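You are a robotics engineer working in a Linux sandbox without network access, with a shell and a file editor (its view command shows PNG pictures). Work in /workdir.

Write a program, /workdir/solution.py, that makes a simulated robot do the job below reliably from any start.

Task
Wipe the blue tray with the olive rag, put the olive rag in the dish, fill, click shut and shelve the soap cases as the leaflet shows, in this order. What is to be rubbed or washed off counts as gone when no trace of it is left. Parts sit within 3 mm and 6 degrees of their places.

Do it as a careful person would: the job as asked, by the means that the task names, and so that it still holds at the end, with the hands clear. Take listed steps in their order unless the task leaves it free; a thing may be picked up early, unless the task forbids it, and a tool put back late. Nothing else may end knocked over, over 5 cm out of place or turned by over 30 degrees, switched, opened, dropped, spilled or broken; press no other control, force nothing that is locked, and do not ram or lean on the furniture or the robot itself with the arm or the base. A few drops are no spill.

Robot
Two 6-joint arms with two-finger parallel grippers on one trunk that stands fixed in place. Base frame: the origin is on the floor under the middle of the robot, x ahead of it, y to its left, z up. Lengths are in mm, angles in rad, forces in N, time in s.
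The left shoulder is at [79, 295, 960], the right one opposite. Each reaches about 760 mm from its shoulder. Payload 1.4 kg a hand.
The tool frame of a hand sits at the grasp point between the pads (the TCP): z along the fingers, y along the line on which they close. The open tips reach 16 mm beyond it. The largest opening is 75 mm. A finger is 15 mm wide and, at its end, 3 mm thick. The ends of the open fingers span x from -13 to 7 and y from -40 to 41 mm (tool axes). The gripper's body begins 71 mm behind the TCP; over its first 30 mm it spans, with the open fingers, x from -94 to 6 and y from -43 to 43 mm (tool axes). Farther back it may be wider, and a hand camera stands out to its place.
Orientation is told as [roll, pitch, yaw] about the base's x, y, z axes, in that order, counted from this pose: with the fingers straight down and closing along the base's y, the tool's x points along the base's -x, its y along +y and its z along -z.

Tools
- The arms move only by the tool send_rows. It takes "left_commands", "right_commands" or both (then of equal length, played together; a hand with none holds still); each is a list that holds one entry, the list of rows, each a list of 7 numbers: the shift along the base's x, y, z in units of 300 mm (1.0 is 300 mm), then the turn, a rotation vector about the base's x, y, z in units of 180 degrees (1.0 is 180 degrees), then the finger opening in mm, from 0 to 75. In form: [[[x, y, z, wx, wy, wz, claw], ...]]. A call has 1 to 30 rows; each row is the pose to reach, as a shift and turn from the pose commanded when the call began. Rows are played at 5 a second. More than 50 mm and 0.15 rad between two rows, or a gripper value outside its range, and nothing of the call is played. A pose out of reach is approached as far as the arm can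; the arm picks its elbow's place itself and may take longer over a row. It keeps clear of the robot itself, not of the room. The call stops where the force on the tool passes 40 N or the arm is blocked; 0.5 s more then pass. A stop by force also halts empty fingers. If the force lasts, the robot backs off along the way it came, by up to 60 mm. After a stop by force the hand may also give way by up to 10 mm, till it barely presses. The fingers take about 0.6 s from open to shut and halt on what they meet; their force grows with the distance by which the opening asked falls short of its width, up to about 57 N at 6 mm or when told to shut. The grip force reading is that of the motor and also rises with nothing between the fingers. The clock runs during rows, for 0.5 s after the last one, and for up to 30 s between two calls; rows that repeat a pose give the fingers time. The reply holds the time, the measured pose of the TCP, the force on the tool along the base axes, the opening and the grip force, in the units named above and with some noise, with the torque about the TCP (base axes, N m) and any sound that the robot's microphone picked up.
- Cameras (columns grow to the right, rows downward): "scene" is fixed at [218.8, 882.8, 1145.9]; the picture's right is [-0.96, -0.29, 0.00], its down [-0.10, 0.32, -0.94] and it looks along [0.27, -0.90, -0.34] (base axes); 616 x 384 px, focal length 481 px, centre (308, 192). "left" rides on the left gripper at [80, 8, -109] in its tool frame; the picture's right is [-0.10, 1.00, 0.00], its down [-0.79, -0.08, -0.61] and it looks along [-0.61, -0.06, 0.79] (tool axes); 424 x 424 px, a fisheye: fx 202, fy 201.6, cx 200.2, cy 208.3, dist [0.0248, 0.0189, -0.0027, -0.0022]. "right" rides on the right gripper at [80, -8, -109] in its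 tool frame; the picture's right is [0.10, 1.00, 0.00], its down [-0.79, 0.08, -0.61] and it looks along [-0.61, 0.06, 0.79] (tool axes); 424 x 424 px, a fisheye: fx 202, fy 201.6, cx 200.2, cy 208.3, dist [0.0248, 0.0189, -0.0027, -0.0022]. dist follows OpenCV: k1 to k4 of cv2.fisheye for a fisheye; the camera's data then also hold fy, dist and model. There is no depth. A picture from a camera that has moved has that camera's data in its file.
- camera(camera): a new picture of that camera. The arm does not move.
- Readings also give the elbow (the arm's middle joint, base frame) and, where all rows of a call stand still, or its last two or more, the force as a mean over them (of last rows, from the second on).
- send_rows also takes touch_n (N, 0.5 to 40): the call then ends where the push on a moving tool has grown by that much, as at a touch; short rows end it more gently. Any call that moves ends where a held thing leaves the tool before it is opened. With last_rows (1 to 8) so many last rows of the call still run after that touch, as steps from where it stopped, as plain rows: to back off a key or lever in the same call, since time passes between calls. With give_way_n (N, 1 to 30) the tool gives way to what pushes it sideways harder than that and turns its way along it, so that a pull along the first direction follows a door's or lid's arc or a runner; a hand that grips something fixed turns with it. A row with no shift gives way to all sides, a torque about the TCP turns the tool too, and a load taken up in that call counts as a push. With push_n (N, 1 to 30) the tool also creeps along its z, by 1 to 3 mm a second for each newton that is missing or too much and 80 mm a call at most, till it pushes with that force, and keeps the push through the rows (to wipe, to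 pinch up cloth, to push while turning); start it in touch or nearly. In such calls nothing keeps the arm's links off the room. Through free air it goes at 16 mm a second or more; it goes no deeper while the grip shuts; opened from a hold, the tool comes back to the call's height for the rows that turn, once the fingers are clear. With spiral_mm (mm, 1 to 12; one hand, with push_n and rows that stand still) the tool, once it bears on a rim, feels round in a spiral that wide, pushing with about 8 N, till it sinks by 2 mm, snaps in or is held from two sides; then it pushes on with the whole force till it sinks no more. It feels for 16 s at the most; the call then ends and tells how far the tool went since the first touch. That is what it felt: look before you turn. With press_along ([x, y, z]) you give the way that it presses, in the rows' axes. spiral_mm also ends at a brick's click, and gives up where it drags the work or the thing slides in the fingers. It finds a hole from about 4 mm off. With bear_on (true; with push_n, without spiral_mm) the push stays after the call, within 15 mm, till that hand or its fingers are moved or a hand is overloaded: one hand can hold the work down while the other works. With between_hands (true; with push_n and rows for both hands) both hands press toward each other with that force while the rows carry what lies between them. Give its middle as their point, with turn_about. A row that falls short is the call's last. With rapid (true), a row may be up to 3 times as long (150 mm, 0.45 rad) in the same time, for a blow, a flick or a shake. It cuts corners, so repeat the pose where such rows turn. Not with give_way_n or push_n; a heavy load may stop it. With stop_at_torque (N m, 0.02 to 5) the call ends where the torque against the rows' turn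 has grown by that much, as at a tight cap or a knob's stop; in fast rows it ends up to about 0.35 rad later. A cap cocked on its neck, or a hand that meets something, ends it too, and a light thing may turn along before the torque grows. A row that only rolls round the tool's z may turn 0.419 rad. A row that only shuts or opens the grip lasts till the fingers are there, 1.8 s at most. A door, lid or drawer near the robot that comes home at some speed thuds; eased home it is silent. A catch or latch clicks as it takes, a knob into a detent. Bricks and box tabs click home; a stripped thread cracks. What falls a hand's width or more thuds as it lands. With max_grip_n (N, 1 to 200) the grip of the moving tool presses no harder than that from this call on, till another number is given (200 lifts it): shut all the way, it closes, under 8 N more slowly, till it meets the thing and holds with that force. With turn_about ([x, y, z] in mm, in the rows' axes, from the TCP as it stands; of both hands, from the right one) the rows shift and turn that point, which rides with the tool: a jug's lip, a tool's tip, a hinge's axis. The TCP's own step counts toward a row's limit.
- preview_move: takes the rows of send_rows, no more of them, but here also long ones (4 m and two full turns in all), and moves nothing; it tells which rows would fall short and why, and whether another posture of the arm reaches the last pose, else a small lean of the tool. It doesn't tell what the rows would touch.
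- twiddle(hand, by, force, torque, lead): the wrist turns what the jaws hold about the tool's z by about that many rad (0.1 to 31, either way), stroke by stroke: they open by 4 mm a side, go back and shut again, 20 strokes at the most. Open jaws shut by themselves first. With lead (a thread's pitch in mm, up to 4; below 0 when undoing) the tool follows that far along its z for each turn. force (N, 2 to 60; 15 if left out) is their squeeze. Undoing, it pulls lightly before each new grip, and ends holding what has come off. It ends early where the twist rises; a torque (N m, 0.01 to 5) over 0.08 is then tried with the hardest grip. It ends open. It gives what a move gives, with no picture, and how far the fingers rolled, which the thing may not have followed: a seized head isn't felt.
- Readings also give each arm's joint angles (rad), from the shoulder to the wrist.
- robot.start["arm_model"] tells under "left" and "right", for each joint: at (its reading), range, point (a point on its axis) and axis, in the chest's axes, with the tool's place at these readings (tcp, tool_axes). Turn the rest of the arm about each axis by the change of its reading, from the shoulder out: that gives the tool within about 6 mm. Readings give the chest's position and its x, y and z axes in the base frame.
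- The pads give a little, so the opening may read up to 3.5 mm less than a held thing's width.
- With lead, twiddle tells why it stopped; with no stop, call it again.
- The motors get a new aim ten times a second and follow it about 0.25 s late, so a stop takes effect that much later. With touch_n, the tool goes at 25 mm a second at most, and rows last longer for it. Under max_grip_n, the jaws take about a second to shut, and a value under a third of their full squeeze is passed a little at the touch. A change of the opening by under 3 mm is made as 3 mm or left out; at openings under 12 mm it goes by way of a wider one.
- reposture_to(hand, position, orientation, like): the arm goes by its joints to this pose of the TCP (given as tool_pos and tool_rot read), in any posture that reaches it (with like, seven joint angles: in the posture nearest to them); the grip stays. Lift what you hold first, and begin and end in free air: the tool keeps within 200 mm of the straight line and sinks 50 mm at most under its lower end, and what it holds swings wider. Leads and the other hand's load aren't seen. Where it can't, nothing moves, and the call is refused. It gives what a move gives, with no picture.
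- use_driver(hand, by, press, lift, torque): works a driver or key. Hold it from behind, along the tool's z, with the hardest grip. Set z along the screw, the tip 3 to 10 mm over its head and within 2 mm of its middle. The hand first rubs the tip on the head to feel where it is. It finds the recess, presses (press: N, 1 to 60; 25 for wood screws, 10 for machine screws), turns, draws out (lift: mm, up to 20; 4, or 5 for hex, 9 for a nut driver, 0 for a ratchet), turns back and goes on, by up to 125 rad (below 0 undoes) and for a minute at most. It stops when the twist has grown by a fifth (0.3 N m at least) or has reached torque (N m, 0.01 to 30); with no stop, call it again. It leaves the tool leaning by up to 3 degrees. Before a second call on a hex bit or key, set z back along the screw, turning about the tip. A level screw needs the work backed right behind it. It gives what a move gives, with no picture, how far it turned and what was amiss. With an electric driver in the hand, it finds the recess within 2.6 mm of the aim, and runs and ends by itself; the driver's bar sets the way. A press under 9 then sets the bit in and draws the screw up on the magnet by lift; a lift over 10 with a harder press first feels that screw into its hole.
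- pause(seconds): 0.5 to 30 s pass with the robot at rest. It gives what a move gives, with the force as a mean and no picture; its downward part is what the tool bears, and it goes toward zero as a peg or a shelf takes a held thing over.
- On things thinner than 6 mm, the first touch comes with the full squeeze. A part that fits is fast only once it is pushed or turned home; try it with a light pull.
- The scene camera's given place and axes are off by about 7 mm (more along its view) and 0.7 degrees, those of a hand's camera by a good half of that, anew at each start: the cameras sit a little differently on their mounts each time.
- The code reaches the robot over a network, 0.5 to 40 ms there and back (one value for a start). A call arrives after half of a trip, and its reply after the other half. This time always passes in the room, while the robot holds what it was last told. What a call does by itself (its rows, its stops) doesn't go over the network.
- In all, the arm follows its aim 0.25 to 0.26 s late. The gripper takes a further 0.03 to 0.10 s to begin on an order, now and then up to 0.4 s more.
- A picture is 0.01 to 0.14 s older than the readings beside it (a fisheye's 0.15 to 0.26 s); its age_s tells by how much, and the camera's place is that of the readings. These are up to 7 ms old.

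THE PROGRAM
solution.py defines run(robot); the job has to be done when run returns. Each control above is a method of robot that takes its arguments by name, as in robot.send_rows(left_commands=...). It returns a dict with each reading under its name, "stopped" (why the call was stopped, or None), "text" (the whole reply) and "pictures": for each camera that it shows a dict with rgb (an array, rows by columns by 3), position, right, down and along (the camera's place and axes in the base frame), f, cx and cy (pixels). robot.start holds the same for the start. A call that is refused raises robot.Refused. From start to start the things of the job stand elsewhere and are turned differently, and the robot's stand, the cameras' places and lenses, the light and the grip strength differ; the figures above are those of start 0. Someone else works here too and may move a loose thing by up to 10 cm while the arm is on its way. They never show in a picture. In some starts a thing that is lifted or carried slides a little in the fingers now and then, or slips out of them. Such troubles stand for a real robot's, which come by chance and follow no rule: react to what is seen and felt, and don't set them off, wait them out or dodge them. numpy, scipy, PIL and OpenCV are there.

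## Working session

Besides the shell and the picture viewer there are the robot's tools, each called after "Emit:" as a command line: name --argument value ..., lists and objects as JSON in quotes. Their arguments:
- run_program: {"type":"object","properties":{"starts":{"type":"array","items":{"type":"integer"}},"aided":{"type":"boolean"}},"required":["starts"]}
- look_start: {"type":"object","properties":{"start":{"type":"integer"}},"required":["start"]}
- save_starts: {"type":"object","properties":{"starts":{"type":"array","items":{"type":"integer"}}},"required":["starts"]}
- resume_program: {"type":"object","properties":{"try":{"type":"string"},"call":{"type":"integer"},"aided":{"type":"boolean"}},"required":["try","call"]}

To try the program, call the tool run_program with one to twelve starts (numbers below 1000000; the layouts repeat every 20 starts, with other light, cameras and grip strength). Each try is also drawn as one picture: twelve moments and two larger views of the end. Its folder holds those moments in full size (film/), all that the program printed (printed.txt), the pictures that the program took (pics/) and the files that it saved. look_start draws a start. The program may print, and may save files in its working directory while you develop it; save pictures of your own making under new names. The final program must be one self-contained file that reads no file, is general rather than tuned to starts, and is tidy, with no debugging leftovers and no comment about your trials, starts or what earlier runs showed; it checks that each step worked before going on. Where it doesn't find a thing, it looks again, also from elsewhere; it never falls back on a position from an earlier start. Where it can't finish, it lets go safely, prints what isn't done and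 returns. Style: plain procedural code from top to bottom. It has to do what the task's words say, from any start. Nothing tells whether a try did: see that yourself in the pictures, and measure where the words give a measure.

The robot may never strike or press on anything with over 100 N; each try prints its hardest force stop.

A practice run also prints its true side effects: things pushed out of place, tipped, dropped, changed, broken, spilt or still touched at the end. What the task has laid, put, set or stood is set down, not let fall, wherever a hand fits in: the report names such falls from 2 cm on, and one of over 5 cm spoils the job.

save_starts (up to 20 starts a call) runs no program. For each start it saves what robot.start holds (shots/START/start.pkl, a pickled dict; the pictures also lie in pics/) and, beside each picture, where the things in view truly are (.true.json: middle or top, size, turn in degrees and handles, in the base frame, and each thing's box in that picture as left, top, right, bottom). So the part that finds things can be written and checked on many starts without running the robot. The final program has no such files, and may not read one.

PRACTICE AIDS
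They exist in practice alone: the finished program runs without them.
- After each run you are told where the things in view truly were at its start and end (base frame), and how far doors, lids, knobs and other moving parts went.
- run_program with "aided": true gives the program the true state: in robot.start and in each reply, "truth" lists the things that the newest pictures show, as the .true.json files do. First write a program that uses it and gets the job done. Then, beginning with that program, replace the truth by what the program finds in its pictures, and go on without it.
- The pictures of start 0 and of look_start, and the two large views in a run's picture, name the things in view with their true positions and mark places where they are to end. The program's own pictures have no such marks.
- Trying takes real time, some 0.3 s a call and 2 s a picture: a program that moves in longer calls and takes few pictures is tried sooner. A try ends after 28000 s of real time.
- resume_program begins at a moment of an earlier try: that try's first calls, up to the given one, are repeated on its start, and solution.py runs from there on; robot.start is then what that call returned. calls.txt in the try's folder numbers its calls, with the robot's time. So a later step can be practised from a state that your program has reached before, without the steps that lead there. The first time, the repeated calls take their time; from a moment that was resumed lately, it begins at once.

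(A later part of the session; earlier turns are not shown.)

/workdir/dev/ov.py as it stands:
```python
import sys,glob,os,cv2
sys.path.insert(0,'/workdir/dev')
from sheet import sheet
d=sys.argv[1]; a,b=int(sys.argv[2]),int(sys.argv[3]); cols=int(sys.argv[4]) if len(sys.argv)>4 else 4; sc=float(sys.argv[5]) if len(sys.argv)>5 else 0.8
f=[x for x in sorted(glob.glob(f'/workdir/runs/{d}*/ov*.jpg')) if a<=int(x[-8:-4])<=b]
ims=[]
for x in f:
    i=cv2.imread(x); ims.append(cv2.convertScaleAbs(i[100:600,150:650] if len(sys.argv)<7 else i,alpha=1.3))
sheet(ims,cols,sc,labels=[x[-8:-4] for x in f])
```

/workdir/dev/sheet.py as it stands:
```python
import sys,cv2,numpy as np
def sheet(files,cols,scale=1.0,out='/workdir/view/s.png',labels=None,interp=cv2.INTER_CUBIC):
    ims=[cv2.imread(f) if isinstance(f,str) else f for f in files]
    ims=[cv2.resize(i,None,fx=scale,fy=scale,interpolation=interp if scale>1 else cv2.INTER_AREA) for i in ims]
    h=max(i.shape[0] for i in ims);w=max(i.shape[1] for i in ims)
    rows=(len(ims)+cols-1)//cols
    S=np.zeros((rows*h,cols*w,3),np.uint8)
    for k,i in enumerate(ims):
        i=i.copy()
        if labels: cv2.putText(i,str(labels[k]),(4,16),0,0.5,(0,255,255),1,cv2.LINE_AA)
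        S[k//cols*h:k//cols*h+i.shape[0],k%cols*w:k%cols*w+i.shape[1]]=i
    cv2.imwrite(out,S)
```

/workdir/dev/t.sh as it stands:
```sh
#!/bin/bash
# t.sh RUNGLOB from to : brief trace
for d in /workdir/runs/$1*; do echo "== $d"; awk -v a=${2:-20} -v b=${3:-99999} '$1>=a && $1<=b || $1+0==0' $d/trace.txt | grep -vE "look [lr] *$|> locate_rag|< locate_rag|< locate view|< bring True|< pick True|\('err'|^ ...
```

```bash
cd /workdir; cat src/f_job.py
```

```text
# ---------------------------------------------------------------- the rag

# Half the length and width of the part of a floor that the fingers can work on.
HOLLOW = {"tray": (18, 5), "dish": (55, 40)}


def rag_in(view):
    """The middle and the outline of the rag where it lies, or None."""
    found = blobs(view, "olive", "rag")
    if not found:
        return None
    outline = found[0][3]
    moments = cv2.moments(outline)
    return np.array([moments["m10"], moments["m01"]]) / moments["m00"], outline


def locate_rag():
    """Seek the rag and look at it from above; gives its outline."""
    for _ in range(3):
        last = None if job.rag is None else np.r_[job.rag, TABLE]
        found = next(filter(None, map(rag_in, search_views(last))), None)
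        if not found:
            raise Trouble("the olive rag can't be found")
        job.rag, outline = found
        if last is not None and np.linalg.norm(job.rag - last[:2]) < 40:
            break
    return outline


def pinch_for(outline):
    """The tool pose and opening that pinch the rag nearest to its middle, with no thing under the spot."""
    offsets = sorted(np.mgrid[-72:73:4, -72:73:4].reshape(2, -1).T, key=np.linalg.norm)
    for x, y in job.rag + offsets:
        if cv2.pointPolygonTest(outline, (x, y), True) < 15:
            continue
        hollows = [thing for thing in known_things() if thing.kind in HOLLOW
                   and np.all(np.abs(carry(inverse(thing.pose), (x, y, TABLE))[:2]) < HOLLOW[thing.kind])]
        opening = 30 if any(thing.kind == "tray" for thing in hollows) else 45
        tool = reaching("left", (x, y, TABLE + TRAY_FLOOR * len(hollows)))
        if clearance("left", tool, opening, hollows) > 3:
            return tool, opening
    return reaching("left", (*job.rag, TABLE + 20)), 30


def take_rag():
    """Pinch the rag up with the left hand."""
    arm = job.arms["left"]
    for _ in range(6):
        tool, opening = pinch_for(locate_rag())
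        travel("left", raised(tool, 70), opening)
        for height in (30, None):
            found = rag_in(look("left"))
            if not found or np.linalg.norm(found[0] - job.rag) > 35:
                break
            if height:
                move("left", raised(tool, height))
        else:
            move("left", raised(tool, 6), step=12)
            play("left", [raised(arm.command, -depth) for depth in (8, 16, 21, 21)])
            play("left", [arm.command] * 3, 0, max_grip_n=40)
            move("left", raised(tool, 110), step=25)
            if holds_rag():
                return
        move("left", raised(tool, 110), 75)
    raise Trouble("the olive rag can't be picked up")


def holds_rag():
    """Whether cloth is between the left fingers; if not, they are opened."""
    come_to_rest("left")
    if job.arms["left"].gap > 1.5:
        job.rag = None
        return True
    job.rag = tool_now("left")[:2, 3]
    set_fingers("left", 75)
    return False


def carry_rag_to(x, y):
    """Take the rag over a point, high enough for it to hang free; tells whether it is still held."""
    travel("left", within_reach("left", raised(reaching("left", (x, y, TABLE), 55), 110)), lowest=125)
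    return holds_rag()


def bring_rag_over(thing):
    """Sight a thing from beside it, as the hanging rag hides what is below, then go over it."""
    locate_if_lost(thing)
    near_side = np.sign(tool_now("left")[1, 3] - thing.pose[1, 3] + 1e-6)
    for side in (near_side, -near_side):
        if not carry_rag_to(min(thing.pose[0, 3], 560), thing.pose[1, 3] + 110 * side):
            return False
        if sees(look("left"), thing):
            break
    sighted = thing.pose
    if not carry_rag_to(*sighted[:2, 3]):
        return False
    view = look("left")
    if thing.name not in view.shares and thing.kind == "tray" and blobs(view, thing.colour, "tray"):
        thing.lost = True
    return not thing.lost and misplaced(thing.pose, sighted) < 12


def pale_patches(view, tray):
    """Which square millimetres of the tray's floor look whiter than its blue, or aren't seen."""
    x, y = np.mgrid[-33:33.1, -17:17.1]
    floor, valid = laid_on(view, carry(tray.pose, np.stack([x, y, np.full(x.shape, TRAY_FLOOR)], axis=-1)))
    red, _, blue = cv2.split(cv2.GaussianBlur(floor, (0, 0), 1.0))
    paleness = (red - min(np.percentile(red / blue, 40), 0.35) * blue) / np.median(blue)
    drains = (np.abs(x) < 15) & (np.abs(np.abs(y) - 5) < 2.5)
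    level_part = np.hypot(np.maximum(np.abs(x) - 21, 0), np.maximum(np.abs(y) - 5, 0)) < 12
    return level_part & (~valid | (paleness > 0.06 + 0.1 * drains))


def residue(tray):
    """The area (mm2) of dirt in the tray. A gleam moves with the camera, so two views must agree."""
    traces = True
    for aside in ((0, 0, 0), (-30, -45, 10), (-45, 25, 0)):
        if tray.lost:
            locate(tray)
        travel("right", view_from_above("right", tray.pose[:3, 3] + aside), 75)
        view = look("right")
        if sees(view, tray):
            traces = traces & pale_patches(view, tray)
            if not traces.any():
                break
    return np.inf if traces is True else traces.sum()


def rub(tray):
    """Press the rag into the tray and run it round the floor, lane by lane."""
    arm = job.arms["left"]
    middle = tray.pose[:3, 3] + [0, 0, TRAY_FLOOR]
    tool = reaching("left", middle + (*25 * outward("left", middle), 0), along=yaw_of(tray.pose))
    tool[:3, 3] += middle - carry(tool, (0, 0, 16))
    move("left", within_reach("left", raised(tool, 100)))
    move("left", raised(tool, 22), step=15)
    wanted = raised(as_read(arm, tool), 5)
    centre = pushing(arm, wanted, (0, 0, 16), 5)
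    play("left", [between(arm.command, centre, share) for share in (0.25, 0.5, 0.75, 1, 1)])
    for lane in (0, 10, -10, 12, -12, 0):
        drift = np.zeros(3)
        for way in (-1, 1):
            stroke = [tray.pose[:3, :3] @ (way * along, lane * 1.3, 0) for along in (-16, 0, 16, 30, 30)]
            if not play("left", [pose(shift) @ centre for shift in stroke]):
                break
            drift += (arm.read[:3, 3] - wanted[:3, 3] - tray.pose[:3, :3] @ (0, lane, 0)) / 2
        centre = pose(-0.7 * drift * [1, 1, 0]) @ centre
    play("left", [centre, centre])
    play("left", [between(arm.command, raised(arm.read, 25), share) for share in np.linspace(0.2, 1, 5)])
    move("left", raised(tool, 110), step=15)
    loosen(tray, NUDGED)


def too_far_to_wipe(places):
    """By how much (mm) these places lie beyond the left hand's easy reach."""
    return np.maximum(np.linalg.norm(places[..., :2, 3] - job.arms["left"].shoulder[:2, 3], axis=-1) - 520, 0)


def wipe_tray():
    tray = job.things["blue tray"]
    locate_rag()
    stage(tray)
    for _ in range(8):
        if "left" in free_hands():
            take_rag()
        if too_far_to_wipe(tray.pose) > 90:
            stage(tray)
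        if not bring_rag_over(tray):
            continue
        rub(tray)
        if holds_rag() and residue(tray) < 3:
            job.wiped = True
            return
    raise Trouble("traces are left in the blue tray")


def rag_lies_in(dish):
    """Whether the rag is seen within the dish's rim."""
    view = locate(dish)
    inside = area_of(view, carry(dish.pose, DISH[DISH[:, 2] > 0]))
    near = cv2.dilate(inside, np.ones((61, 61))) & view.free
    return np.sum(view.rag & inside) > max(0.93 * np.sum(view.rag & near), 0.15 * inside.sum())


def lay_rag_in(dish):
    """Lower the held rag into the dish and let it go."""
    tool = reaching("left", dish.pose[:3, 3] + [-8, 0, 14], 55)
    tool = raised(tool, max(6 - clearance("left", tool, 45, [dish]), 0))
    if carry_rag_to(*dish.pose[:2, 3]):
        move("left", tool, step=12)
        set_fingers("left", 50)
        move("left", within_reach("left", raised(tool, 80)), step=15)
        job.rag = dish.pose[:2, 3]


def put_rag_in_dish():
    dish = job.things["dish"]
    for _ in range(8):
        if "left" in free_hands():
            if rag_lies_in(dish):
                return
            take_rag()
        if bring_rag_over(dish):
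            lay_rag_in(dish)
    raise Trouble("the olive rag doesn't lie in the dish")


# ---------------------------------------------------------------- the soap cases

def shelf_place(colour):
    return job.things["shelf"].pose @ pose((0, SHELF_PLACE[colour], SHELF_TOP))


def soap_for(tray):
    return job.things[SOAP_FOR[tray.colour] + " soap"]


def loose_lids():
    return [thing for thing in job.things.values() if thing.kind == "lid"]


def cost_of_work(tray, places, obstacles):
    """How awkward it is to do the rest of a tray's job at each of these places."""
    soap, lids = soap_for(tray), loose_lids()
    lid = min(lids, key=lambda each: np.linalg.norm(each.pose[:2, 3] - (400, -200)))
    obstacles = obstacles and obstacles + [soap, lid]
    cost = 1.5 * route_costs("lid", level(lid), raised(places, LID_SEAT), obstacles)
    cost += np.minimum(route_costs("case", places, shelf_place(tray.colour), obstacles and obstacles + lids), 90)
    if not is_laid(soap):
        cost += 0.5 * np.minimum(route_costs("soap", level(soap), raised(places, 8), obstacles), 110)
    if obstacles:
        cost += 100 * (room_around(placed_points(places, footprint(tray)), obstacles).min(axis=-1) < 8)
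    if tray.colour == "blue" and not job.wiped:
        cost += too_far_to_wipe(places)
    return cost


def stage(tray):
    """Move a tray to a spot where the hands can do its job, unless it stands well enough."""
    for _ in range(5):
        locate_if_lost(tray, soap_for(tray), *loose_lids())
        here = cost_of_work(tray, tray.pose, contents_and_base(tray))[0]
        if here < 80:
            return
        spot, cost = best_spot(tray, lambda spots, obstacles: cost_of_work(tray, spots, obstacles))
        if cost + 15 >= here:
            return
        carry_to(tray, lambda: spot)


def soap_offset(tray):
    """How far off the tray's middle its soap lies, by a near look at both."""
    soap = soap_for(tray)
    if soap.lost:
        locate(soap)
    if not is_laid(soap):
        return np.inf
    view = locate(tray)
    return misplaced(soap.pose, tray.pose) if sees(view, soap) else np.inf


def fill(colour, tolerance=1.7):
    tray = job.things[colour + " tray"]
    for attempt in range(10):
        if soap_offset(tray) < min(tolerance + 0.15 * attempt, 2.7):
            return
        if not is_laid(soap_for(tray)):
            stage(tray)
        carry_to(soap_for(tray), lambda: raised(tray.pose, TRAY_FLOOR), tray)
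    raise Trouble(f"the soap doesn't lie in the middle of the {colour} tray")


def lid_gap(lid, tray):
    """Lower a held lid till it rests lightly; how far above its seat its highest edge then stays."""
    arm = job.arms[lid.hand]
    for newtons in (2.5, 5.5):
        play(lid.hand, [pushing(arm, arm.read, lid.pose[:3, 3], newtons)] * 3)
        loosen(lid, HELD * 2)
        loosen(tray, NUDGED / 4)
        look(lid.hand)
        gap = carry(where(lid), footprint(lid))[:, 2].max() - TABLE - LID_SEAT
        if not 2.8 < gap < 5.2:
            break
    return gap


def press(lid):
    """Press a held lid down, harder and harder, till its snap is heard."""
    arm = job.arms[lid.hand]
    rest = arm.read
    for newtons in range(6, 37, 3):
        if job.snapped or np.linalg.norm(arm.read[:3, 3] - rest[:3, 3]) > 12:
            break
        if not play(lid.hand, [pushing(arm, rest, lid.pose[:3, 3], newtons)] * 3, max_grip_n=20):
            break
    play(lid.hand, [between(arm.command, arm.read, share) for share in (0.25, 0.5, 0.75, 1)])


def press_home(lid, plan, goal, tray):
    """Fit a held lid over its tray's lip and snap it on; the two are a case from then on."""
    hand, allowance = plan.hand, np.zeros(3)

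    def aim():
        return pose(allowance) @ goal()

    job.snapped = False
    for attempt in range(5):
        if not bring(lid, plan, aim, tray):
            return
        if lid.lost:
            break
        settle(hand, raised(place_tool(lid, plan, aim()), 7.5), 0.65, 1.0, tries=5)
        move(hand, place_tool(lid, plan, aim()), step=3)
        if lid_gap(lid, tray) < 2.8 + 0.4 * attempt:
            press(lid)
        if job.snapped:
            del job.things[lid.name], job.things[soap_for(tray).name]
            becomes_case(tray)
            assume(tray, lid.pose @ pose((0, 0, -LID_SEAT)), NUDGED, hand)
            let_go(tray)
            return
        allowance[:2] -= np.clip(0.35 * (where(lid) - goal())[:2, 3], -0.7, 0.7)
        move(hand, raised(tool_now(hand), 30), step=10)
        loosen(tray, NUDGED)
        if not still_held(lid):
            return
        if tilt_of(lid.pose @ plan.grip) > 10 * DEG:
            break
    put_aside(lid)


def lid_seat(tray):
    return raised(tray.pose, LID_SEAT)


def handiest_lid(tray):
    lids = loose_lids()
    costs = [route_costs("lid", level(lid), lid_seat(tray), [lid, *contents_and_base(tray)])[0]
             + 0.02 * np.linalg.norm(lid.pose[:2, 3] - tray.pose[:2, 3]) for lid in lids]
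    return lids[np.argmin(costs)]


def click_shut(colour):
    tray = job.things[colour + " tray"]
    for _ in range(8):
        stage(tray)
        fill(colour, 2.3)
        carry_to(handiest_lid(tray), lambda: lid_seat(tray), tray, press_home)
        if tray.kind == "case":
            return
    raise Trouble(f"the {colour} case doesn't click shut")


def shelf_offset(case):
    if case.lost or case.pose[2, 3] > TABLE + 20:
        locate(case)
    return misplaced(case.pose, shelf_place(case.colour))


def shelve(colour, tolerance=1.5):
    case = job.things[colour + " tray"]
    for attempt in range(10):
        if shelf_offset(case) < min(tolerance + 0.15 * attempt, 2.6):
            return
        carry_to(case, lambda: shelf_place(colour), job.things["shelf"])
    raise Trouble(f"the {colour} case isn't in its place on the shelf")


def check_result():
    """Look at everything once more, and put back what has been shifted since."""
    put_rag_in_dish()
    for colour in SOAP_FOR:
        shelve(colour, 2.2)


def clear_hands():
    """Set down whatever is still held, and take both hands out of the way."""
    for hand in SIDE:
        if held_by(hand):
            put_aside(held_by(hand))
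    if "left" not in free_hands():
        lay_rag_in(job.things["dish"])
    for hand in SIDE:
        park(hand)


def run(robot):
    job.robot = robot
    set_up_things()
    set_up_arms(robot.start)
    steps = [("look the table over", survey, ()), ("wipe the blue tray", wipe_tray, ()),
             ("put the olive rag in the dish", put_rag_in_dish, ())]
    for text, step in (("fill the {} case", fill), ("click the {} case shut", click_shut),
                       ("shelve the {} case", shelve)):
        steps += [(text.format(colour), step, (colour,)) for colour in SOAP_FOR]
    steps.append(("check the result", check_result, ()))
    try:
        while steps:
            _, step, arguments = steps[0]
            step(*arguments)
            steps.pop(0)
        print("The job is done.")
    except (Trouble, robot.Refused) as trouble:
        print(f"Stopped: {trouble}. Not done: " + "; ".join(step[0] for step in steps) + ".")
    clear_hands()
```

```bash
cd /workdir; cat dev/hook.py | head -150; cat dev/mk.sh; cat dev/shb.py
```

```text
# ================================================================ dev hook
import pickle as _pk, time as _tm, traceback as _tb
np.set_printoptions(precision=1, suppress=True, linewidth=170)
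_LOG = []
_F = []
_DEPTH = [0]
def say(*a):
    if not _F: _F.append(open("trace.txt", "w"))
    print(f"{len(_LOG) - 1:4d}", " " * _DEPTH[0], *a, file=_F[0], flush=True)
_TRUTH = {}
def _note_truth(r):
    if r.get("truth"): _TRUTH["now"] = r["truth"]
class _Rob:
    def __init__(s, r): s.r = r; s.start = r.start; s.Refused = r.Refused; _LOG.append(("start", None, r.start)); _note_truth(r.start)
    def __getattr__(s, n):
        def f(**k):
            try: r = getattr(s.r, n)(**k)
            except s.Refused as e: say("REFUSED", n, str(e)[:200]); raise
            _LOG.append((n, k, r)); _note_truth(r)
            if n != "camera":
                extra = [l[:170] for l in r["text"].split("\n") if not l.startswith(("time_s", "left_", "right_", "chest", "left joints", "right joints", "stops so far"))]
                if r.get("stopped") or extra: say("REPLY", n, r.get("stopped"), extra, r["left_contact_force"], r["right_contact_force"])
            return r
        return f
def truth_of(thing):
    n = {"soap": thing.name.replace(" soap", " guest soap"), "lid": "patterned lid", "dish": "enamel dish"}.get(thing.kind, thing.name)
    c = [t for t in _TRUTH.get("now", []) if t["name"] == n and "centre" in t]
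    return min(c, key=lambda t: np.linalg.norm(where(thing)[:2, 3] - t["centre"][:2])) if c else None
def show(T): return np.r_[T[:3, 3], np.degrees(Rotation.from_matrix(T[:3, :3]).as_euler("xyz"))]
def overlay(view, tag=""):
    s = 2; im = cv2.resize(view.lens["rgb"][..., ::-1], None, fx=s, fy=s, interpolation=cv2.INTER_CUBIC)
    ts = known_things(); pl = relative_motion(view, ts)
    for e in measure(view, ts, False):
        u = project(view, carry(pl[e.thing.name][0], e.own))
        for a, b, ok, nz in zip(u, e.targets, e.sharp, e.noise):
            cv2.circle(im, tuple(np.int32(np.round((a + .5) * s - .5))), 1, (0, 255, 255) if ok and np.linalg.norm(a - b) < 2.2 * nz else (0, 0, 255), -1)
    cv2.putText(im, tag, (5, 20), 0, .6, (0, 255, 255), 1, cv2.LINE_AA)
    return im
_STATES = []
_update = update
def update(view, realigned=False):
    if realigned: say("> realign"); return _update(view, True)
    before = {t.name: (t.pose, t.hand) for t in known_things()}
    pre = _pk.dumps(({h: vars(a) for h, a in job.arms.items()}, {n: {k: v for k, v in vars(t).items() if k not in ("hull", "parts")} for n, t in job.things.items()}, job.cov if len(_STATES) % 1000 == 999 else np.float32(job.cov), job.wiped))
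    _update(view)
    _STATES.append((len(_LOG) - 1, view.hand, camera_now(view), tool_now(view.hand), {t.name: (where(t), t.hand, t.kind) for t in known_things()}, dict(view.shares), pre))
    jumps = [f"{t.name}:{show(inverse(before[t.name][0]) @ t.pose)}" for t in known_things() if t.name in before and np.linalg.norm(difference(t.pose, before[t.name][0]) * [1, 1, 1, 40, 40, 40]) > (1.8 if t.hand else 6)]
    say("look", view.hand[0], " ".join(f"{n.replace(' ', '')[:5]}:{s:.2f}" for n, s in view.shares.items() if s < 0.8 or job.things[n].hand), "LOST " * any(t.lost for t in known_things()) + ",".join(t.name for t in known_things() if t.lost), "JUMP " * bool(jumps) + " ".join(jumps))
    cv2.imwrite(f"ov{len(_LOG) - 1:04d}.jpg", overlay(view, f"{len(_LOG) - 1} {view.hand}"))
    return view
def report():
    for t in known_things():
        q = truth_of(t); T = where(t)
        say("   ", t.name, show(T), t.hand or "", ("err", T[:2, 3] - q["centre"][:2], round(float(np.degrees(half_turn(yaw_of(T) - np.radians(q["yaw"] + 90)))), 1)) if q else "")
def _brief(v):
    if isinstance(v, SimpleNamespace):
        if hasattr(v, "name"): return v.name
        if hasattr(v, "grip"): return f"[{v.hand} tilt {np.degrees(np.pi - tilt_of(v.grip)):.0f} x {v.grip[0, 3]:.0f} cost {v.cost:.0f} head {np.degrees(v.start):.0f}>{np.degrees(v.end):.0f}]"
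        return "view"
    if isinstance(v, np.ndarray): return str(show(v)) if v.shape == (4, 4) else f"array{v.shape}"
    if isinstance(v, tuple): return " ".join(map(_brief, v))
    if isinstance(v, (float, np.floating)): return f"{v:.2f}"
    return "" if callable(v) or v is None else str(v)
def _traced(name, after=None):
    f = globals().get(name)
    if not f: return
    def g(*a, **k):
        say(">", name, *map(_brief, a)); _DEPTH[0] += 1
        try: r = f(*a, **k)
        finally: _DEPTH[0] -= 1
        if r is not None: say("<", name, _brief(r))
        if after: after(*a)
        return r
    globals()[name] = g
for _n in "wipe_tray put_rag_in_dish fill click_shut shelve stage locate locate_rag take_rag rub pick follow put_aside best_spot rag_lies_in press_home press clear_hands drag bring_rag_over lay_rag_in move_to_free_spot check_result".split(): _traced(_n)
_traced("survey", report)
_traced("residue")
_traced("bring", lambda t, p, g, b: t.hand and say("vs goal", show(inverse(turned_toward(g(), p.end)) @ where(t)), "gap", job.arms[t.hand].gap))
_traced("let_go", lambda t: say("lies at", show(t.pose)))
def _true_rel(tray):
    a, b = truth_of(tray), truth_of(soap_for(tray))
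    if a and b: say("TRUE soap in tray", carry(inverse(flat(*a["centre"][:2], yaw_of(tray.pose))), b["centre"])[:2], b["centre"][2], b["yaw"] - a["yaw"], "seen", (inverse(tray.pose) @ where(soap_for(tray)))[:2, 3])
_traced("lid_gap", lambda l, t: say("LID vs seat", show(inverse(turned_toward(lid_seat(t), yaw_of(where(l)))) @ where(l))))
_traced("soap_offset", _true_rel)
def _true_shelf(case):
    a = truth_of(case)
    say("SHELF seen", show(inverse(shelf_place(case.colour)) @ case.pose)[[0, 1, 5]], "true", a and (a["centre"], a["yaw"]))
_traced("shelf_offset", _true_shelf)
def _resume(robot):
    job.robot = robot; set_up_things()
    arms, ths, cov, job.wiped = _pk.loads(RESUME)
    job.arms = {k: SimpleNamespace(**v) for k, v in arms.items()}
    for k in list(job.things):
        if k not in ths: del job.things[k]; continue
        if ths[k]["kind"] == "case": becomes_case(job.things[k])
        vars(job.things[k]).update(ths[k])
    job.cov = np.float64(cov) + np.diag(np.diag(cov)) * 1e-6
    for h, p in robot.start["pictures"].items(): update(take_view(h, p))
    go_on()
_run = run
def run(robot):
    t0 = _tm.process_time()
    try: (_resume if "RESUME" in globals() else _run)(_Rob(robot))
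    except Exception: say(_tb.format_exc()); print(_tb.format_exc()[-400:])
    finally:
        say("cpu", _tm.process_time() - t0)
        try: report()
        except Exception: pass
        _pk.dump(_LOG, open("log.pkl", "wb")); _pk.dump(_STATES, open("states.pkl", "wb"))
#!/bin/bash
cd /workdir/src; cat a_base.py b_arm.py c_see.py d_plan.py e_handle.py f_job.py "$@" ../dev/hook.py > ../solution.py; python3 -m py_compile ../solution.py
"""shelf placement budget: at hover, motion in lowering/opening, seen after"""
from st import *
import re
m=rp.load('d_plan.py','e_handle.py','f_job.py')
np.set_printoptions(precision=1,suppress=True,sign=' ')
A=[]
for run in sys.argv[1:]:
    run=run.split('/')[-1]; L=log(run); S=states(run)
    for a,b,c in zip(S,S[1:],S[2:]):
        for n,(T,h,k) in a[4].items():
            if k=='case' and h and not b[4][n][1] and T[2,3]>770:
                col=n.split()[0]; P=lambda s:m.inverse(s[4]['shelf'][0]@m.pose((0,m.SHELF_PLACE[col],m.SHELF_TOP)))
                def read(i):
                    r=L[i][2]; R=m.pose(r[h+'_tool_pos'])@m.pose(turn=(0,np.pi,0)); R[:3,:3]=m.Rotation.from_euler('xyz',r[h+'_tool_rot']).as_matrix()@R[:3,:3]; return R
                r0=read(a[0]-1); held=m.inverse(a[3])@T
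                at=lambda i:(P(a)@a[3]@m.inverse(r0)@read(i)@held)[:3,3]
                h0=at(a[0]-1); lo=at(a[0]+1); op=at(a[0]+4); s1=(P(b)@b[4][n][0])[:2,3]; s2=(P(c)@c[4][n][0])[:2,3]
                A.append(np.r_[h0,lo-h0,op-lo,s1-lo[:2],s2-lo[:2],s2])
                if '-q' not in sys.argv: print(run[-2:],a[0],h[0],f'{np.degrees(np.pi-m.tilt_of(a[3])):.0f}','hover',h0,'lower',lo-h0,'open',op-lo,'seen-lo',s1-lo[:2],s2-lo[:2])
print(np.mean(A,0)); print(np.std(A,0))
```

```bash
cd /workdir/dev; for s in 8 16 17 13 7 10; do echo == $s; python3 shb.py ../runs/021_start$s | cut -c1-260; done
```

```text
== 8
t8 676 l 24 hover [ 1.3 -0.1  6.3] lower [-3.1  0.3 -6.4] open [ 1.6 -1.5  2.8] seen-lo [-0.4  0.2] [-0.3  0.1]
t8 717 l 24 hover [ 0.3  0.   4. ] lower [ 1.  -1.3 -3.8] open [ 1.1 -0.5  2.3] seen-lo [-1.   0.7] [-1.   0.6]
t8 761 l 36 hover [ 1.4 -1.   7.1] lower [-2.6  0.3 -7.7] open [-2.1  0.7 -4.3] seen-lo [ 0.5 -0.2] [ 0.6 -0. ]
t8 829 r 35 hover [-0.9  1.8  4.9] lower [-1.  -0.3 -5.6] open [-0.5  1.   0.4] seen-lo [-0.2 -1. ] [-0.2 -1. ]
t8 893 r 31 hover [ 1.   1.3  3.1] lower [-4.5 -0.2 -4. ] open [-1.9  0.5 -2.1] seen-lo [ 0.6 -0.5] [ 0.6 -0.5]
t8 965 r 31 hover [-1.4  0.2 -0.3] lower [-0.5  0.2 -0.5] open [ 0.6  2.   0.8] seen-lo [-0.3  0.6] [-0.4  0.7]
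t8 1032 r 30 hover [-2.9  0.5  2.7] lower [ 0.4 -0.2 -3.8] open [ 0.1  3.1  0.8] seen-lo [-0.5  0.9] [-0.6  1.1]
t8 1097 r 32 hover [  7.5   3.4  14. ] lower [ 0.4  0.9  0.2] open [-0.2  1.3  0.4] seen-lo [-2.9 -0.9] [-3.  -0.9]
t8 1163 r 30 hover [-3.4  0.9  1. ] lower [ 0.9  0.4 -2.3] open [ 0.4  2.5  0.6] seen-lo [ 0.2  0.1] [ 0.3  0.2]
t8 1230 r 30 hover [ 0.   0.8  4.7] lower [-0.7  0.6 -6. ] open [-0.5  1.4  0.7] seen-lo [ 0.  -0.3] [-0.1 -0.2]
[ 0.3  0.8  4.8 -1.   0.1 -4.  -0.1  1.   0.2 -0.4 -0.  -0.4  0.  -1.1  0.9]
[ 2.9  1.1  3.8  1.8  0.6  2.4  1.1  1.3  2.   0.9  0.6  1.   0.6  2.3  1.1]
== 16
16 563 l 30 hover [ 1.  -0.2  5.8] lower [-2.2  0.7 -5.7] open [-1.1 -0.  -3.2] seen-lo [ 0.2 -1. ] [ 0.2 -1.1]
16 621 r 40 hover [ 1.1  0.2  4.1] lower [-1.6 -0.9 -4.4] open [-0.2  0.3  0.3] seen-lo [ 0.2  0.6] [ 0.3  0.5]
16 673 r 25 hover [ 0.5  0.8  4.4] lower [-1.9 -0.3 -5.5] open [-0.3  0.4  0. ] seen-lo [ 0.2 -0.3] [ 0.2 -0.3]
[ 0.9  0.3  4.8 -1.9 -0.1 -5.2 -0.5  0.2 -1.   0.2 -0.3  0.2 -0.3 -0.8 -0.2]
[ 0.3  0.4  0.7  0.3  0.7  0.6  0.4  0.2  1.6  0.   0.7  0.1  0.7  0.5  0.3]
== 17
17 503 l 25 hover [ 1.4 -0.2  5.2] lower [-1.7 -0.5 -5.9] open [ 0.  -0.2  0.1] seen-lo [-0.3  1.2] [-0.3  1.2]
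17 546 r 35 hover [ 0.9  0.6  3.4] lower [-1.   0.2 -3.2] open [-0.4  0.3  1.7] seen-lo [-0.2 -1. ] [-0.2 -1.1]
17 609 r 25 hover [ 1.3  0.5  5.7] lower [-2.  -0.2 -6. ] open [-0.1  0.1 -0.1] seen-lo [ 0.1 -0.2] [ 0.1 -0.1]
[ 1.2  0.3  4.8 -1.6 -0.2 -5.  -0.2  0.1  0.6 -0.1  0.  -0.1  0.  -0.5  0.2]
[ 0.2  0.4  1.   0.4  0.3  1.3  0.2  0.2  0.8  0.2  0.9  0.2  0.9  0.2  0.3]
== 13
13 578 l 25 hover [ 1.7  0.4  3.2] lower [-1.7 -0.1 -3.5] open [-0.3  0.1  0. ] seen-lo [-0.   0.3] [-0.1  0.2]
13 628 l 34 hover [ 0.3 -0.6  5.8] lower [-1.2  0.5 -5.9] open [-1.   0.6 -0.3] seen-lo [ 0.2 -0.7] [ 0.2 -0.6]
13 678 r 26 hover [ 0.2 -0.2  2.3] lower [-1.5  0.4 -2.6] open [-0.2  1.  -0.2] seen-lo [ 0.2 -0.1] [ 0.2 -0.1]
[ 0.8 -0.1  3.7 -1.5  0.3 -4.  -0.5  0.5 -0.2  0.1 -0.2  0.1 -0.1 -0.6 -0. ]
[ 0.7  0.4  1.5  0.2  0.3  1.4  0.4  0.4  0.1  0.1  0.4  0.1  0.3  0.4  0.5]
== 7
t7 649 l 23 hover [ 0.9 -0.1  6.8] lower [-3.7  1.  -7.4] open [ 1.  -0.9  3. ] seen-lo [ 1.6 -0.1] [ 1.5 -0.1]
t7 720 r 25 hover [-0.1 -0.5 -0. ] lower [-0.5  0.3 -0.5] open [-1.1 -1.8 -2. ] seen-lo [ 1.1 -1. ] [ 0.9 -1. ]
t7 780 r 16 hover [ 1.2 -0.1  5.1] lower [-2.6 -1.  -5.9] open [ 0.6 -1.1  0.1] seen-lo [ 1.3  0.2] [ 1.2  0.5]
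[ 0.7 -0.2  4.  -2.2  0.1 -4.6  0.2 -1.3  0.4  1.3 -0.3  1.2 -0.2 -0.3 -0.3]
[ 0.6  0.2  2.9  1.3  0.8  3.   0.9  0.4  2.1  0.2  0.5  0.2  0.6  0.7  0.8]
== 10
10 511 l 15 hover [ 1.1  0.3  5.5] lower [-1.8 -0.5 -6.2] open [-0.1  0.2  0.2] seen-lo [ 0.3  1. ] [ 0.2  0.9]
10 575 l 29 hover [-0.7  0.4  5. ] lower [ 0.1  0.9 -5.2] open [-1.5  1.3  1.5] seen-lo [-0.9 -0.2] [-0.9 -0.2]
10 619 l 30 hover [ 0.9 -1.1  8. ] lower [-0.9  0.7 -8. ] open [ 0.1  0.2 -0. ] seen-lo [ 0.9  0.1] [ 0.9  0.2]
10 667 r 30 hover [ 1.3  0.   6.1] lower [-0.7  0.1 -6.8] open [-0.1  0.5  1.1] seen-lo [-0.1 -0.4] [-0.3 -0.4]
[ 0.6 -0.1  6.1 -0.8  0.3 -6.5 -0.4  0.5  0.7  0.   0.1 -0.   0.1 -0.2  0.4]
[ 0.8  0.6  1.1  0.7  0.6  1.   0.6  0.4  0.6  0.7  0.6  0.7  0.5  0.9  0.6]
```

```bash
cd /workdir/dev; cat rows.py; python3 rows.py 021_start8 right 1045 1102 | cut -c1-220
```

```text
import sys; sys.path.insert(0,'/workdir/dev')
import rp, numpy as np
np.set_printoptions(precision=1,suppress=True,linewidth=170)
L=rp.log_of(sys.argv[1]); h=sys.argv[2]; names=tuple(sys.argv[5].split(',')) if len(sys.argv)>5 else ()
for i in range(int(sys.argv[3]),int(sys.argv[4])+1):
    n,k,r=L[i]
    if n!='camera':
        c=k.get(h+'_commands'); 
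        print(i,np.array(r[h+'_tool_pos']),np.degrees(r[h+'_tool_rot']),'F',np.array(r[h+'_contact_force']),'gap',r[h+'_finger_gap'],r[h+'_finger_force'],'cmd',np.array(c[0][-1][:3])*300 if c else n,r['text'].partition('heard:')[2][:12].strip())
    elif r.get('truth'): print(i,[(t['name'][:5],t['centre'],t['yaw']) for t in r['truth'] if t['name'].startswith(names) and 'centre' in t])
1045 []
1046 [597.6 -74.4 828.3] [  1.9 -32.6   1.5] F [ 0.5 -0.4  0.1] gap 65.9 0.2 cmd [ -2.3   0.8 -37.1] 
1047 [597.6 -74.4 828.3] [  1.9 -32.6   1.5] F [ 0.3 -0.3  0.6] gap 65.9 0.1 cmd pause 
1048 []
1049 [597.6 -73.2 804.8] [  1.8 -32.6   1.6] F [0.5 0.4 0.6] gap 65.9 0.1 cmd [ -0.2   0.1 -24. ] 
1050 [597.6 -73.2 804.8] [  1.8 -32.6   1.6] F [-0.1 -0.5  1.1] gap 65.9 0.0 cmd pause 
1051 []
1052 [596.8 -75.  799.7] [  1.8 -32.5   1.5] F [2.4 0.9 0.9] gap 65.9 0.1 cmd [ 2.  -1.5  5.5] 
1053 [596.8 -74.6 802.4] [  1.6 -32.5   1.7] F [-2.6 -1.   0.5] gap 65.9 0.0 cmd [1.3 1.6 4.4] 
1054 [596.5 -74.3 802.3] [  1.6 -32.5   1.7] F [-0.4 -0.8 -0.6] gap 65.9 0.1 cmd [-2.3  1.4 -1.7] 
1055 [595.8 -74.3 800.7] [  1.6 -32.4   1.6] F [1.  0.4 0.1] gap 55.8 10.3 cmd [0. 0. 0.] 
1056 [592.9 -75.1 818.2] [  1.4 -31.7   1.7] F [ 0.2 -0.5 -0.7] gap 55.8 9.4 cmd [ 1.   1.  30.1] 
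1057 [592.9 -75.1 818.2] [  1.4 -31.7   1.7] F [-0.2  0.  -0.2] gap 55.8 8.7 cmd pause 
1058 []
1059 [596.8 -75.6 835.6] [  1.4 -32.    1.6] F [-2.1 -0.2 -1.7] gap 55.8 8.8 cmd [ 3.2 -3.7  9.1] 
1060 [596.8 -75.6 835.6] [  1.4 -32.    1.6] F [-2.  -0.7 -1.2] gap 55.8 9.3 cmd pause 
1061 []
1062 [596.4 -77.2 815.8] [  1.3 -31.7   1.5] F [-2.4 -0.4  0.5] gap 55.8 9.2 cmd [ -1.8  -2.4 -32.3] 
1063 [596.4 -77.2 815.8] [  1.3 -31.7   1.5] F [-2.5 -0.4  0.8] gap 55.8 9.0 cmd pause 
1064 []
1065 [601.1 -75.5 815.1] [  1.7 -32.9   1.4] F [-1.3 -1.1  2.6] gap 55.8 9.4 cmd [  0.3  -1.2 -10.6] 
1066 [601.1 -75.5 815.1] [  1.7 -32.9   1.4] F [-0.4  0.6  2.7] gap 55.8 8.7 cmd pause 
1067 []
1068 [601.8 -75.3 815. ] [  1.7 -32.9   1.5] F [-3.7 -1.3  2.9] gap 55.8 9.2 cmd [2.3 0.  2. ] 
1069 [602.3 -75.4 814.8] [  1.7 -32.9   1.5] F [-3.  -2.1  2.4] gap 55.8 9.3 cmd [ 0.2 -0.6 -1.5] 
1070 [602.4 -75.4 814.6] [  1.7 -33.    1.5] F [-3.1 -1.5  3.3] gap 55.8 8.9 cmd [-1.7 -1.5 -2.4] 
1071 [602.9 -75.3 814.9] [  1.5 -33.1   1.8] F [-0.2  0.4  3.7] gap 55.8 8.9 cmd [-0.1 -0.8 -1.9] 
1072 [602.9 -75.3 814.6] [  1.6 -33.1   1.4] F [-1.5 -0.3  4.3] gap 55.8 8.9 cmd [-1.5 -0.7 -1.9] 
1073 [603.2 -75.5 814.4] [  1.5 -33.    1.5] F [-3.9 -0.3  3. ] gap 55.8 9.0 cmd [-0.1 -1.2 -1.7] 
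1074 [604.3 -75.6 813.9] [  1.4 -32.9   1.5] F [-7.4 -2.9  4.7] gap 55.8 9.3 cmd [-0.2 -0.7 -1.7] 
1075 [605.3 -75.8 815.5] [  1.8 -33.8   1.2] F [2.3 2.7 3.9] gap 55.8 9.5 cmd [ 4.4  1.2 14.1] 
1076 [605.3 -75.8 815.3] [  1.8 -33.8   1.2] F [3.2 1.7 2.5] gap 55.8 9.3 cmd pause 
1077 []
1078 [605.1 -75.4 815. ] [  1.8 -33.8   1.1] F [0.6 0.3 2.5] gap 55.8 8.9 cmd [-3.3  2.9 -3.4] 
1079 [605.1 -75.7 814.9] [  1.8 -33.7   1.3] F [-2.2 -1.   2.3] gap 55.8 9.0 cmd [-0.5 -1.  -1.9] 
1080 [605.2 -75.7 814.9] [  1.7 -33.8   1.3] F [-0.1  0.2  2.7] gap 55.8 9.0 cmd [-0.5 -0.6 -1.8] 
1081 [605.4 -75.7 814.7] [  1.8 -33.8   1.3] F [1.3 1.  5.1] gap 55.8 9.0 cmd [-0.5 -0.9 -1.9] 
1082 [605.4 -75.8 814.5] [  1.7 -33.7   1.3] F [-0.1  0.1  3.2] gap 55.8 9.6 cmd [-0.5 -0.9 -1.9] 
1083 [605.5 -75.8 814.4] [  1.8 -33.7   1. ] F [-1.9 -0.6  3.8] gap 55.8 9.4 cmd [-0.1 -0.7 -1.7] 
1084 [605.2 -75.8 814.4] [  1.7 -33.5   1.1] F [-3.3 -0.5  4.3] gap 55.8 9.4 cmd [-0.5 -1.1 -1.9] 
1085 [605.4 -75.8 814.2] [  1.7 -33.4   1.1] F [-4.4 -0.9  4.6] gap 55.8 9.1 cmd [-0.1 -0.8 -1.7] 
1086 [605.4 -75.8 814.2] [  1.7 -33.4   1.1] F [-4.3 -1.   3.5] gap 55.8 8.8 cmd pause 
1087 []
1088 [606.2 -75.3 814.7] [  1.7 -33.5   1.2] F [1.1 0.6 5.1] gap 55.8 9.2 cmd [1.8 5.7 9.5] 
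1089 [606.1 -75.5 815. ] [  1.8 -34.    1.2] F [-0.1 -0.6  4.7] gap 55.8 9.1 cmd [2.2 0.3 5.3] 
1090 [606.  -75.6 814.8] [  1.8 -34.    1. ] F [-1.7 -0.7  2.2] gap 55.8 8.8 cmd [-1.  -0.9 -3.2] 
1091 [606.  -75.6 814.7] [  1.9 -33.9   1. ] F [-1.7 -1.1  2.1] gap 55.8 8.9 cmd [-0.9 -0.1 -2. ] 
1092 [606.  -75.8 814.5] [  1.7 -33.9   1.2] F [-3.4 -1.8  2.1] gap 55.8 8.9 cmd [-0.1 -2.  -1.8] 
1093 [606.1 -75.8 814.5] [  1.8 -33.8   0.8] F [-3.2 -1.7  3. ] gap 55.8 9.6 cmd [-0.6 -0.6 -1.9] 
1094 [606.1 -75.9 814.3] [  1.8 -33.7   1.2] F [-2.5 -0.6  3.5] gap 55.8 9.0 cmd [-0.9 -0.1 -1.9] 
1095 [606.2 -74.7 814.3] [  1.7 -34.1   1.3] F [1.  0.9 5.7] gap 55.8 9.2 cmd [-1.2  3.5 -3.1] 
1096 [606.2 -74.7 814.3] [  1.7 -34.1   1.3] F [1.2 0.4 5.3] gap 55.8 10.0 cmd pause 
1097 []
1098 [606.3 -73.9 814.4] [  2.1 -34.8   1.1] F [-1.3  0.3  3.7] gap 55.8 9.3 cmd [1.3 3.6 5.6] 
1099 [606.5 -73.3 815.7] [  2.1 -35.1   1.1] F [ 0.1 -0.4  2. ] gap 55.8 9.2 cmd [ 9.1  5.2 20.6] 
1100 [605.9 -73.4 814.8] [  2.1 -35.    1.1] F [1.9 1.  0.9] gap 58.5 0.0 cmd [0. 0. 0.] 
1101 [605.9 -72.6 814.8] [  2.1 -35.1   1.2] F [1.7 0.3 0.6] gap 67.5 0.1 cmd [0. 0. 0.] 
1102 [605.2 -73.1 861.3] [  2.2 -35.    1. ] F [ 2.2  0.3 -0.4] gap 67.5 0.1 cmd [ 1.   1.5 57.8] 
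```

```bash
cd /workdir; dev/t.sh 021_start8 1040 1110 | cut -c1-200
```

```text
== /workdir/runs/021_start8
1042 < shelf_offset 3.36
1042 SHELF seen [-3. 1.5 0.2] true ([603.0, -81.0, 784.0], -87.0)
1042 > pick green tray [right tilt 30 x -5 cost 53 head 2>2]
1058 look r LOST green tray 
1058 > bring green tray [right tilt 30 x -5 cost 53 head 2>2] shelf
1061 look r LOST green tray 
1064 look r LOST green tray 
1067 look r LOST green tray 
1077 look r LOST green tray 
1087 look r LOST green tray 
1097 look r LOST green tray 
1097 vs goal [ 7.5 3.4 14. 0.3 -1.7 -0.1] gap 55.8
1098 > let_go green tray
1104 lies at [605.5 -83.9 776. -0. -0. 2.2]
1104 > shelf_offset green tray
1104 > locate green tray
1107 < shelf_offset 6.03
1107 SHELF seen [ 5. 3.4 -0. ] true ([611.0, -79.0, 784.0], -88.0)
1107 > pick green tray [right tilt 30 x -5 cost 54 head 2>2]
```

```bash
cd /workdir; python3 dev/ov.py 021_start8 1045 1104 4 0.55 1; dev/t.sh 021_start8 830 1240 | grep -v "^.\{5\} *look . *$" | cut -c1-170 | head -90
```

```text
== /workdir/runs/021_start8
 830 > let_go green tray
 836 lies at [598.6 -86.9 776. 0. -0. 2.4]
 836 > shelf_offset green tray
 836 > locate green tray
 839 < shelf_offset 2.16
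 839 SHELF seen [-2.1 0.5 -0. ] true ([604.0, -82.0, 784.0], -88.0)
 839 > pick green tray [right tilt 30 x -5 cost 52 head 2>2]
 853 > bring green tray [right tilt 30 x -5 cost 52 head 2>2] shelf
 893 vs goal [ 1. 1.3 3.1 0.1 -0.7 -0.1] gap 55.8
 894 > let_go green tray
 900 lies at [597.7 -86.9 776. -0. -0. 2.6]
 900 > shelf_offset green tray
 900 > locate green tray
 903 < shelf_offset 3.02
 903 SHELF seen [-2.9 0.6 0.3] true ([603.0, -82.0, 784.0], -87.0)
 903 > pick green tray [right tilt 30 x -5 cost 52 head 3>2]
 925 > bring green tray [right tilt 30 x -5 cost 52 head 3>2] shelf
 965 vs goal [-1.4 0.2 -0.3 -0.2 -0.3 -0.4] gap 55.8
 966 > let_go green tray
 972 lies at [598.4 -86.4 776. -0. -0. 2.4]
 972 > shelf_offset green tray
 972 > locate green tray
 975 < shelf_offset 2.54
 975 SHELF seen [-2.2 1.2 0. ] true ([604.0, -81.0, 784.0], -88.0)
 975 > pick green tray [right tilt 30 x -5 cost 53 head 2>2]
 992 > bring green tray [right tilt 30 x -5 cost 53 head 2>2] shelf
1032 vs goal [-2.9 0.5 2.7 -0.3 0.4 -0. ] gap 55.8
1033 > let_go green tray
1039 lies at [597.7 -86.3 776. -0. -0. 2.4]
1039 > shelf_offset green tray
1039 > locate green tray
1042 < shelf_offset 3.36
1042 SHELF seen [-3. 1.5 0.2] true ([603.0, -81.0, 784.0], -87.0)
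1042 > pick green tray [right tilt 30 x -5 cost 53 head 2>2]
1058 look r LOST green tray 
1058 > bring green tray [right tilt 30 x -5 cost 53 head 2>2] shelf
1061 look r LOST green tray 
1064 look r LOST green tray 
1067 look r LOST green tray 
1077 look r LOST green tray 
1087 look r LOST green tray 
1097 look r LOST green tray 
1097 vs goal [ 7.5 3.4 14. 0.3 -1.7 -0.1] gap 55.8
1098 > let_go green tray
1104 lies at [605.5 -83.9 776. -0. -0. 2.2]
1104 > shelf_offset green tray
1104 > locate green tray
1107 < shelf_offset 6.03
1107 SHELF seen [ 5. 3.4 -0. ] true ([611.0, -79.0, 784.0], -88.0)
1107 > pick green tray [right tilt 30 x -5 cost 54 head 2>2]
1123 > bring green tray [right tilt 30 x -5 cost 54 head 2>2] shelf
1163 vs goal [-3.4 0.9 1. -0. 0.6 0.1] gap 55.8
1164 > let_go green tray
1170 lies at [598.3 -86.3 776. -0. -0. 2.4]
1170 > shelf_offset green tray
1170 > locate green tray
1173 < shelf_offset 2.73
1173 SHELF seen [-2.3 1.5 0.1] true ([603.0, -81.0, 784.0], -87.0)
1173 > pick green tray [right tilt 30 x -5 cost 53 head 2>2]
1190 > bring green tray [right tilt 30 x -5 cost 53 head 2>2] shelf
1230 vs goal [ 0. 0.8 4.7 0. -0.1 -0. ] gap 55.8
1231 > let_go green tray
1237 lies at [600.1 -86.5 776. -0. -0. 2. ]
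1237 > shelf_offset green tray
1237 > locate green tray
1240 < shelf_offset 1.42
1240 SHELF seen [-0.7 1.2 -0.3] true ([605.0, -81.0, 784.0], -88.0)
1240 > check_result
1240 > put_rag_in_dish
1240 > rag_lies_in dish
1240 > locate dish
```

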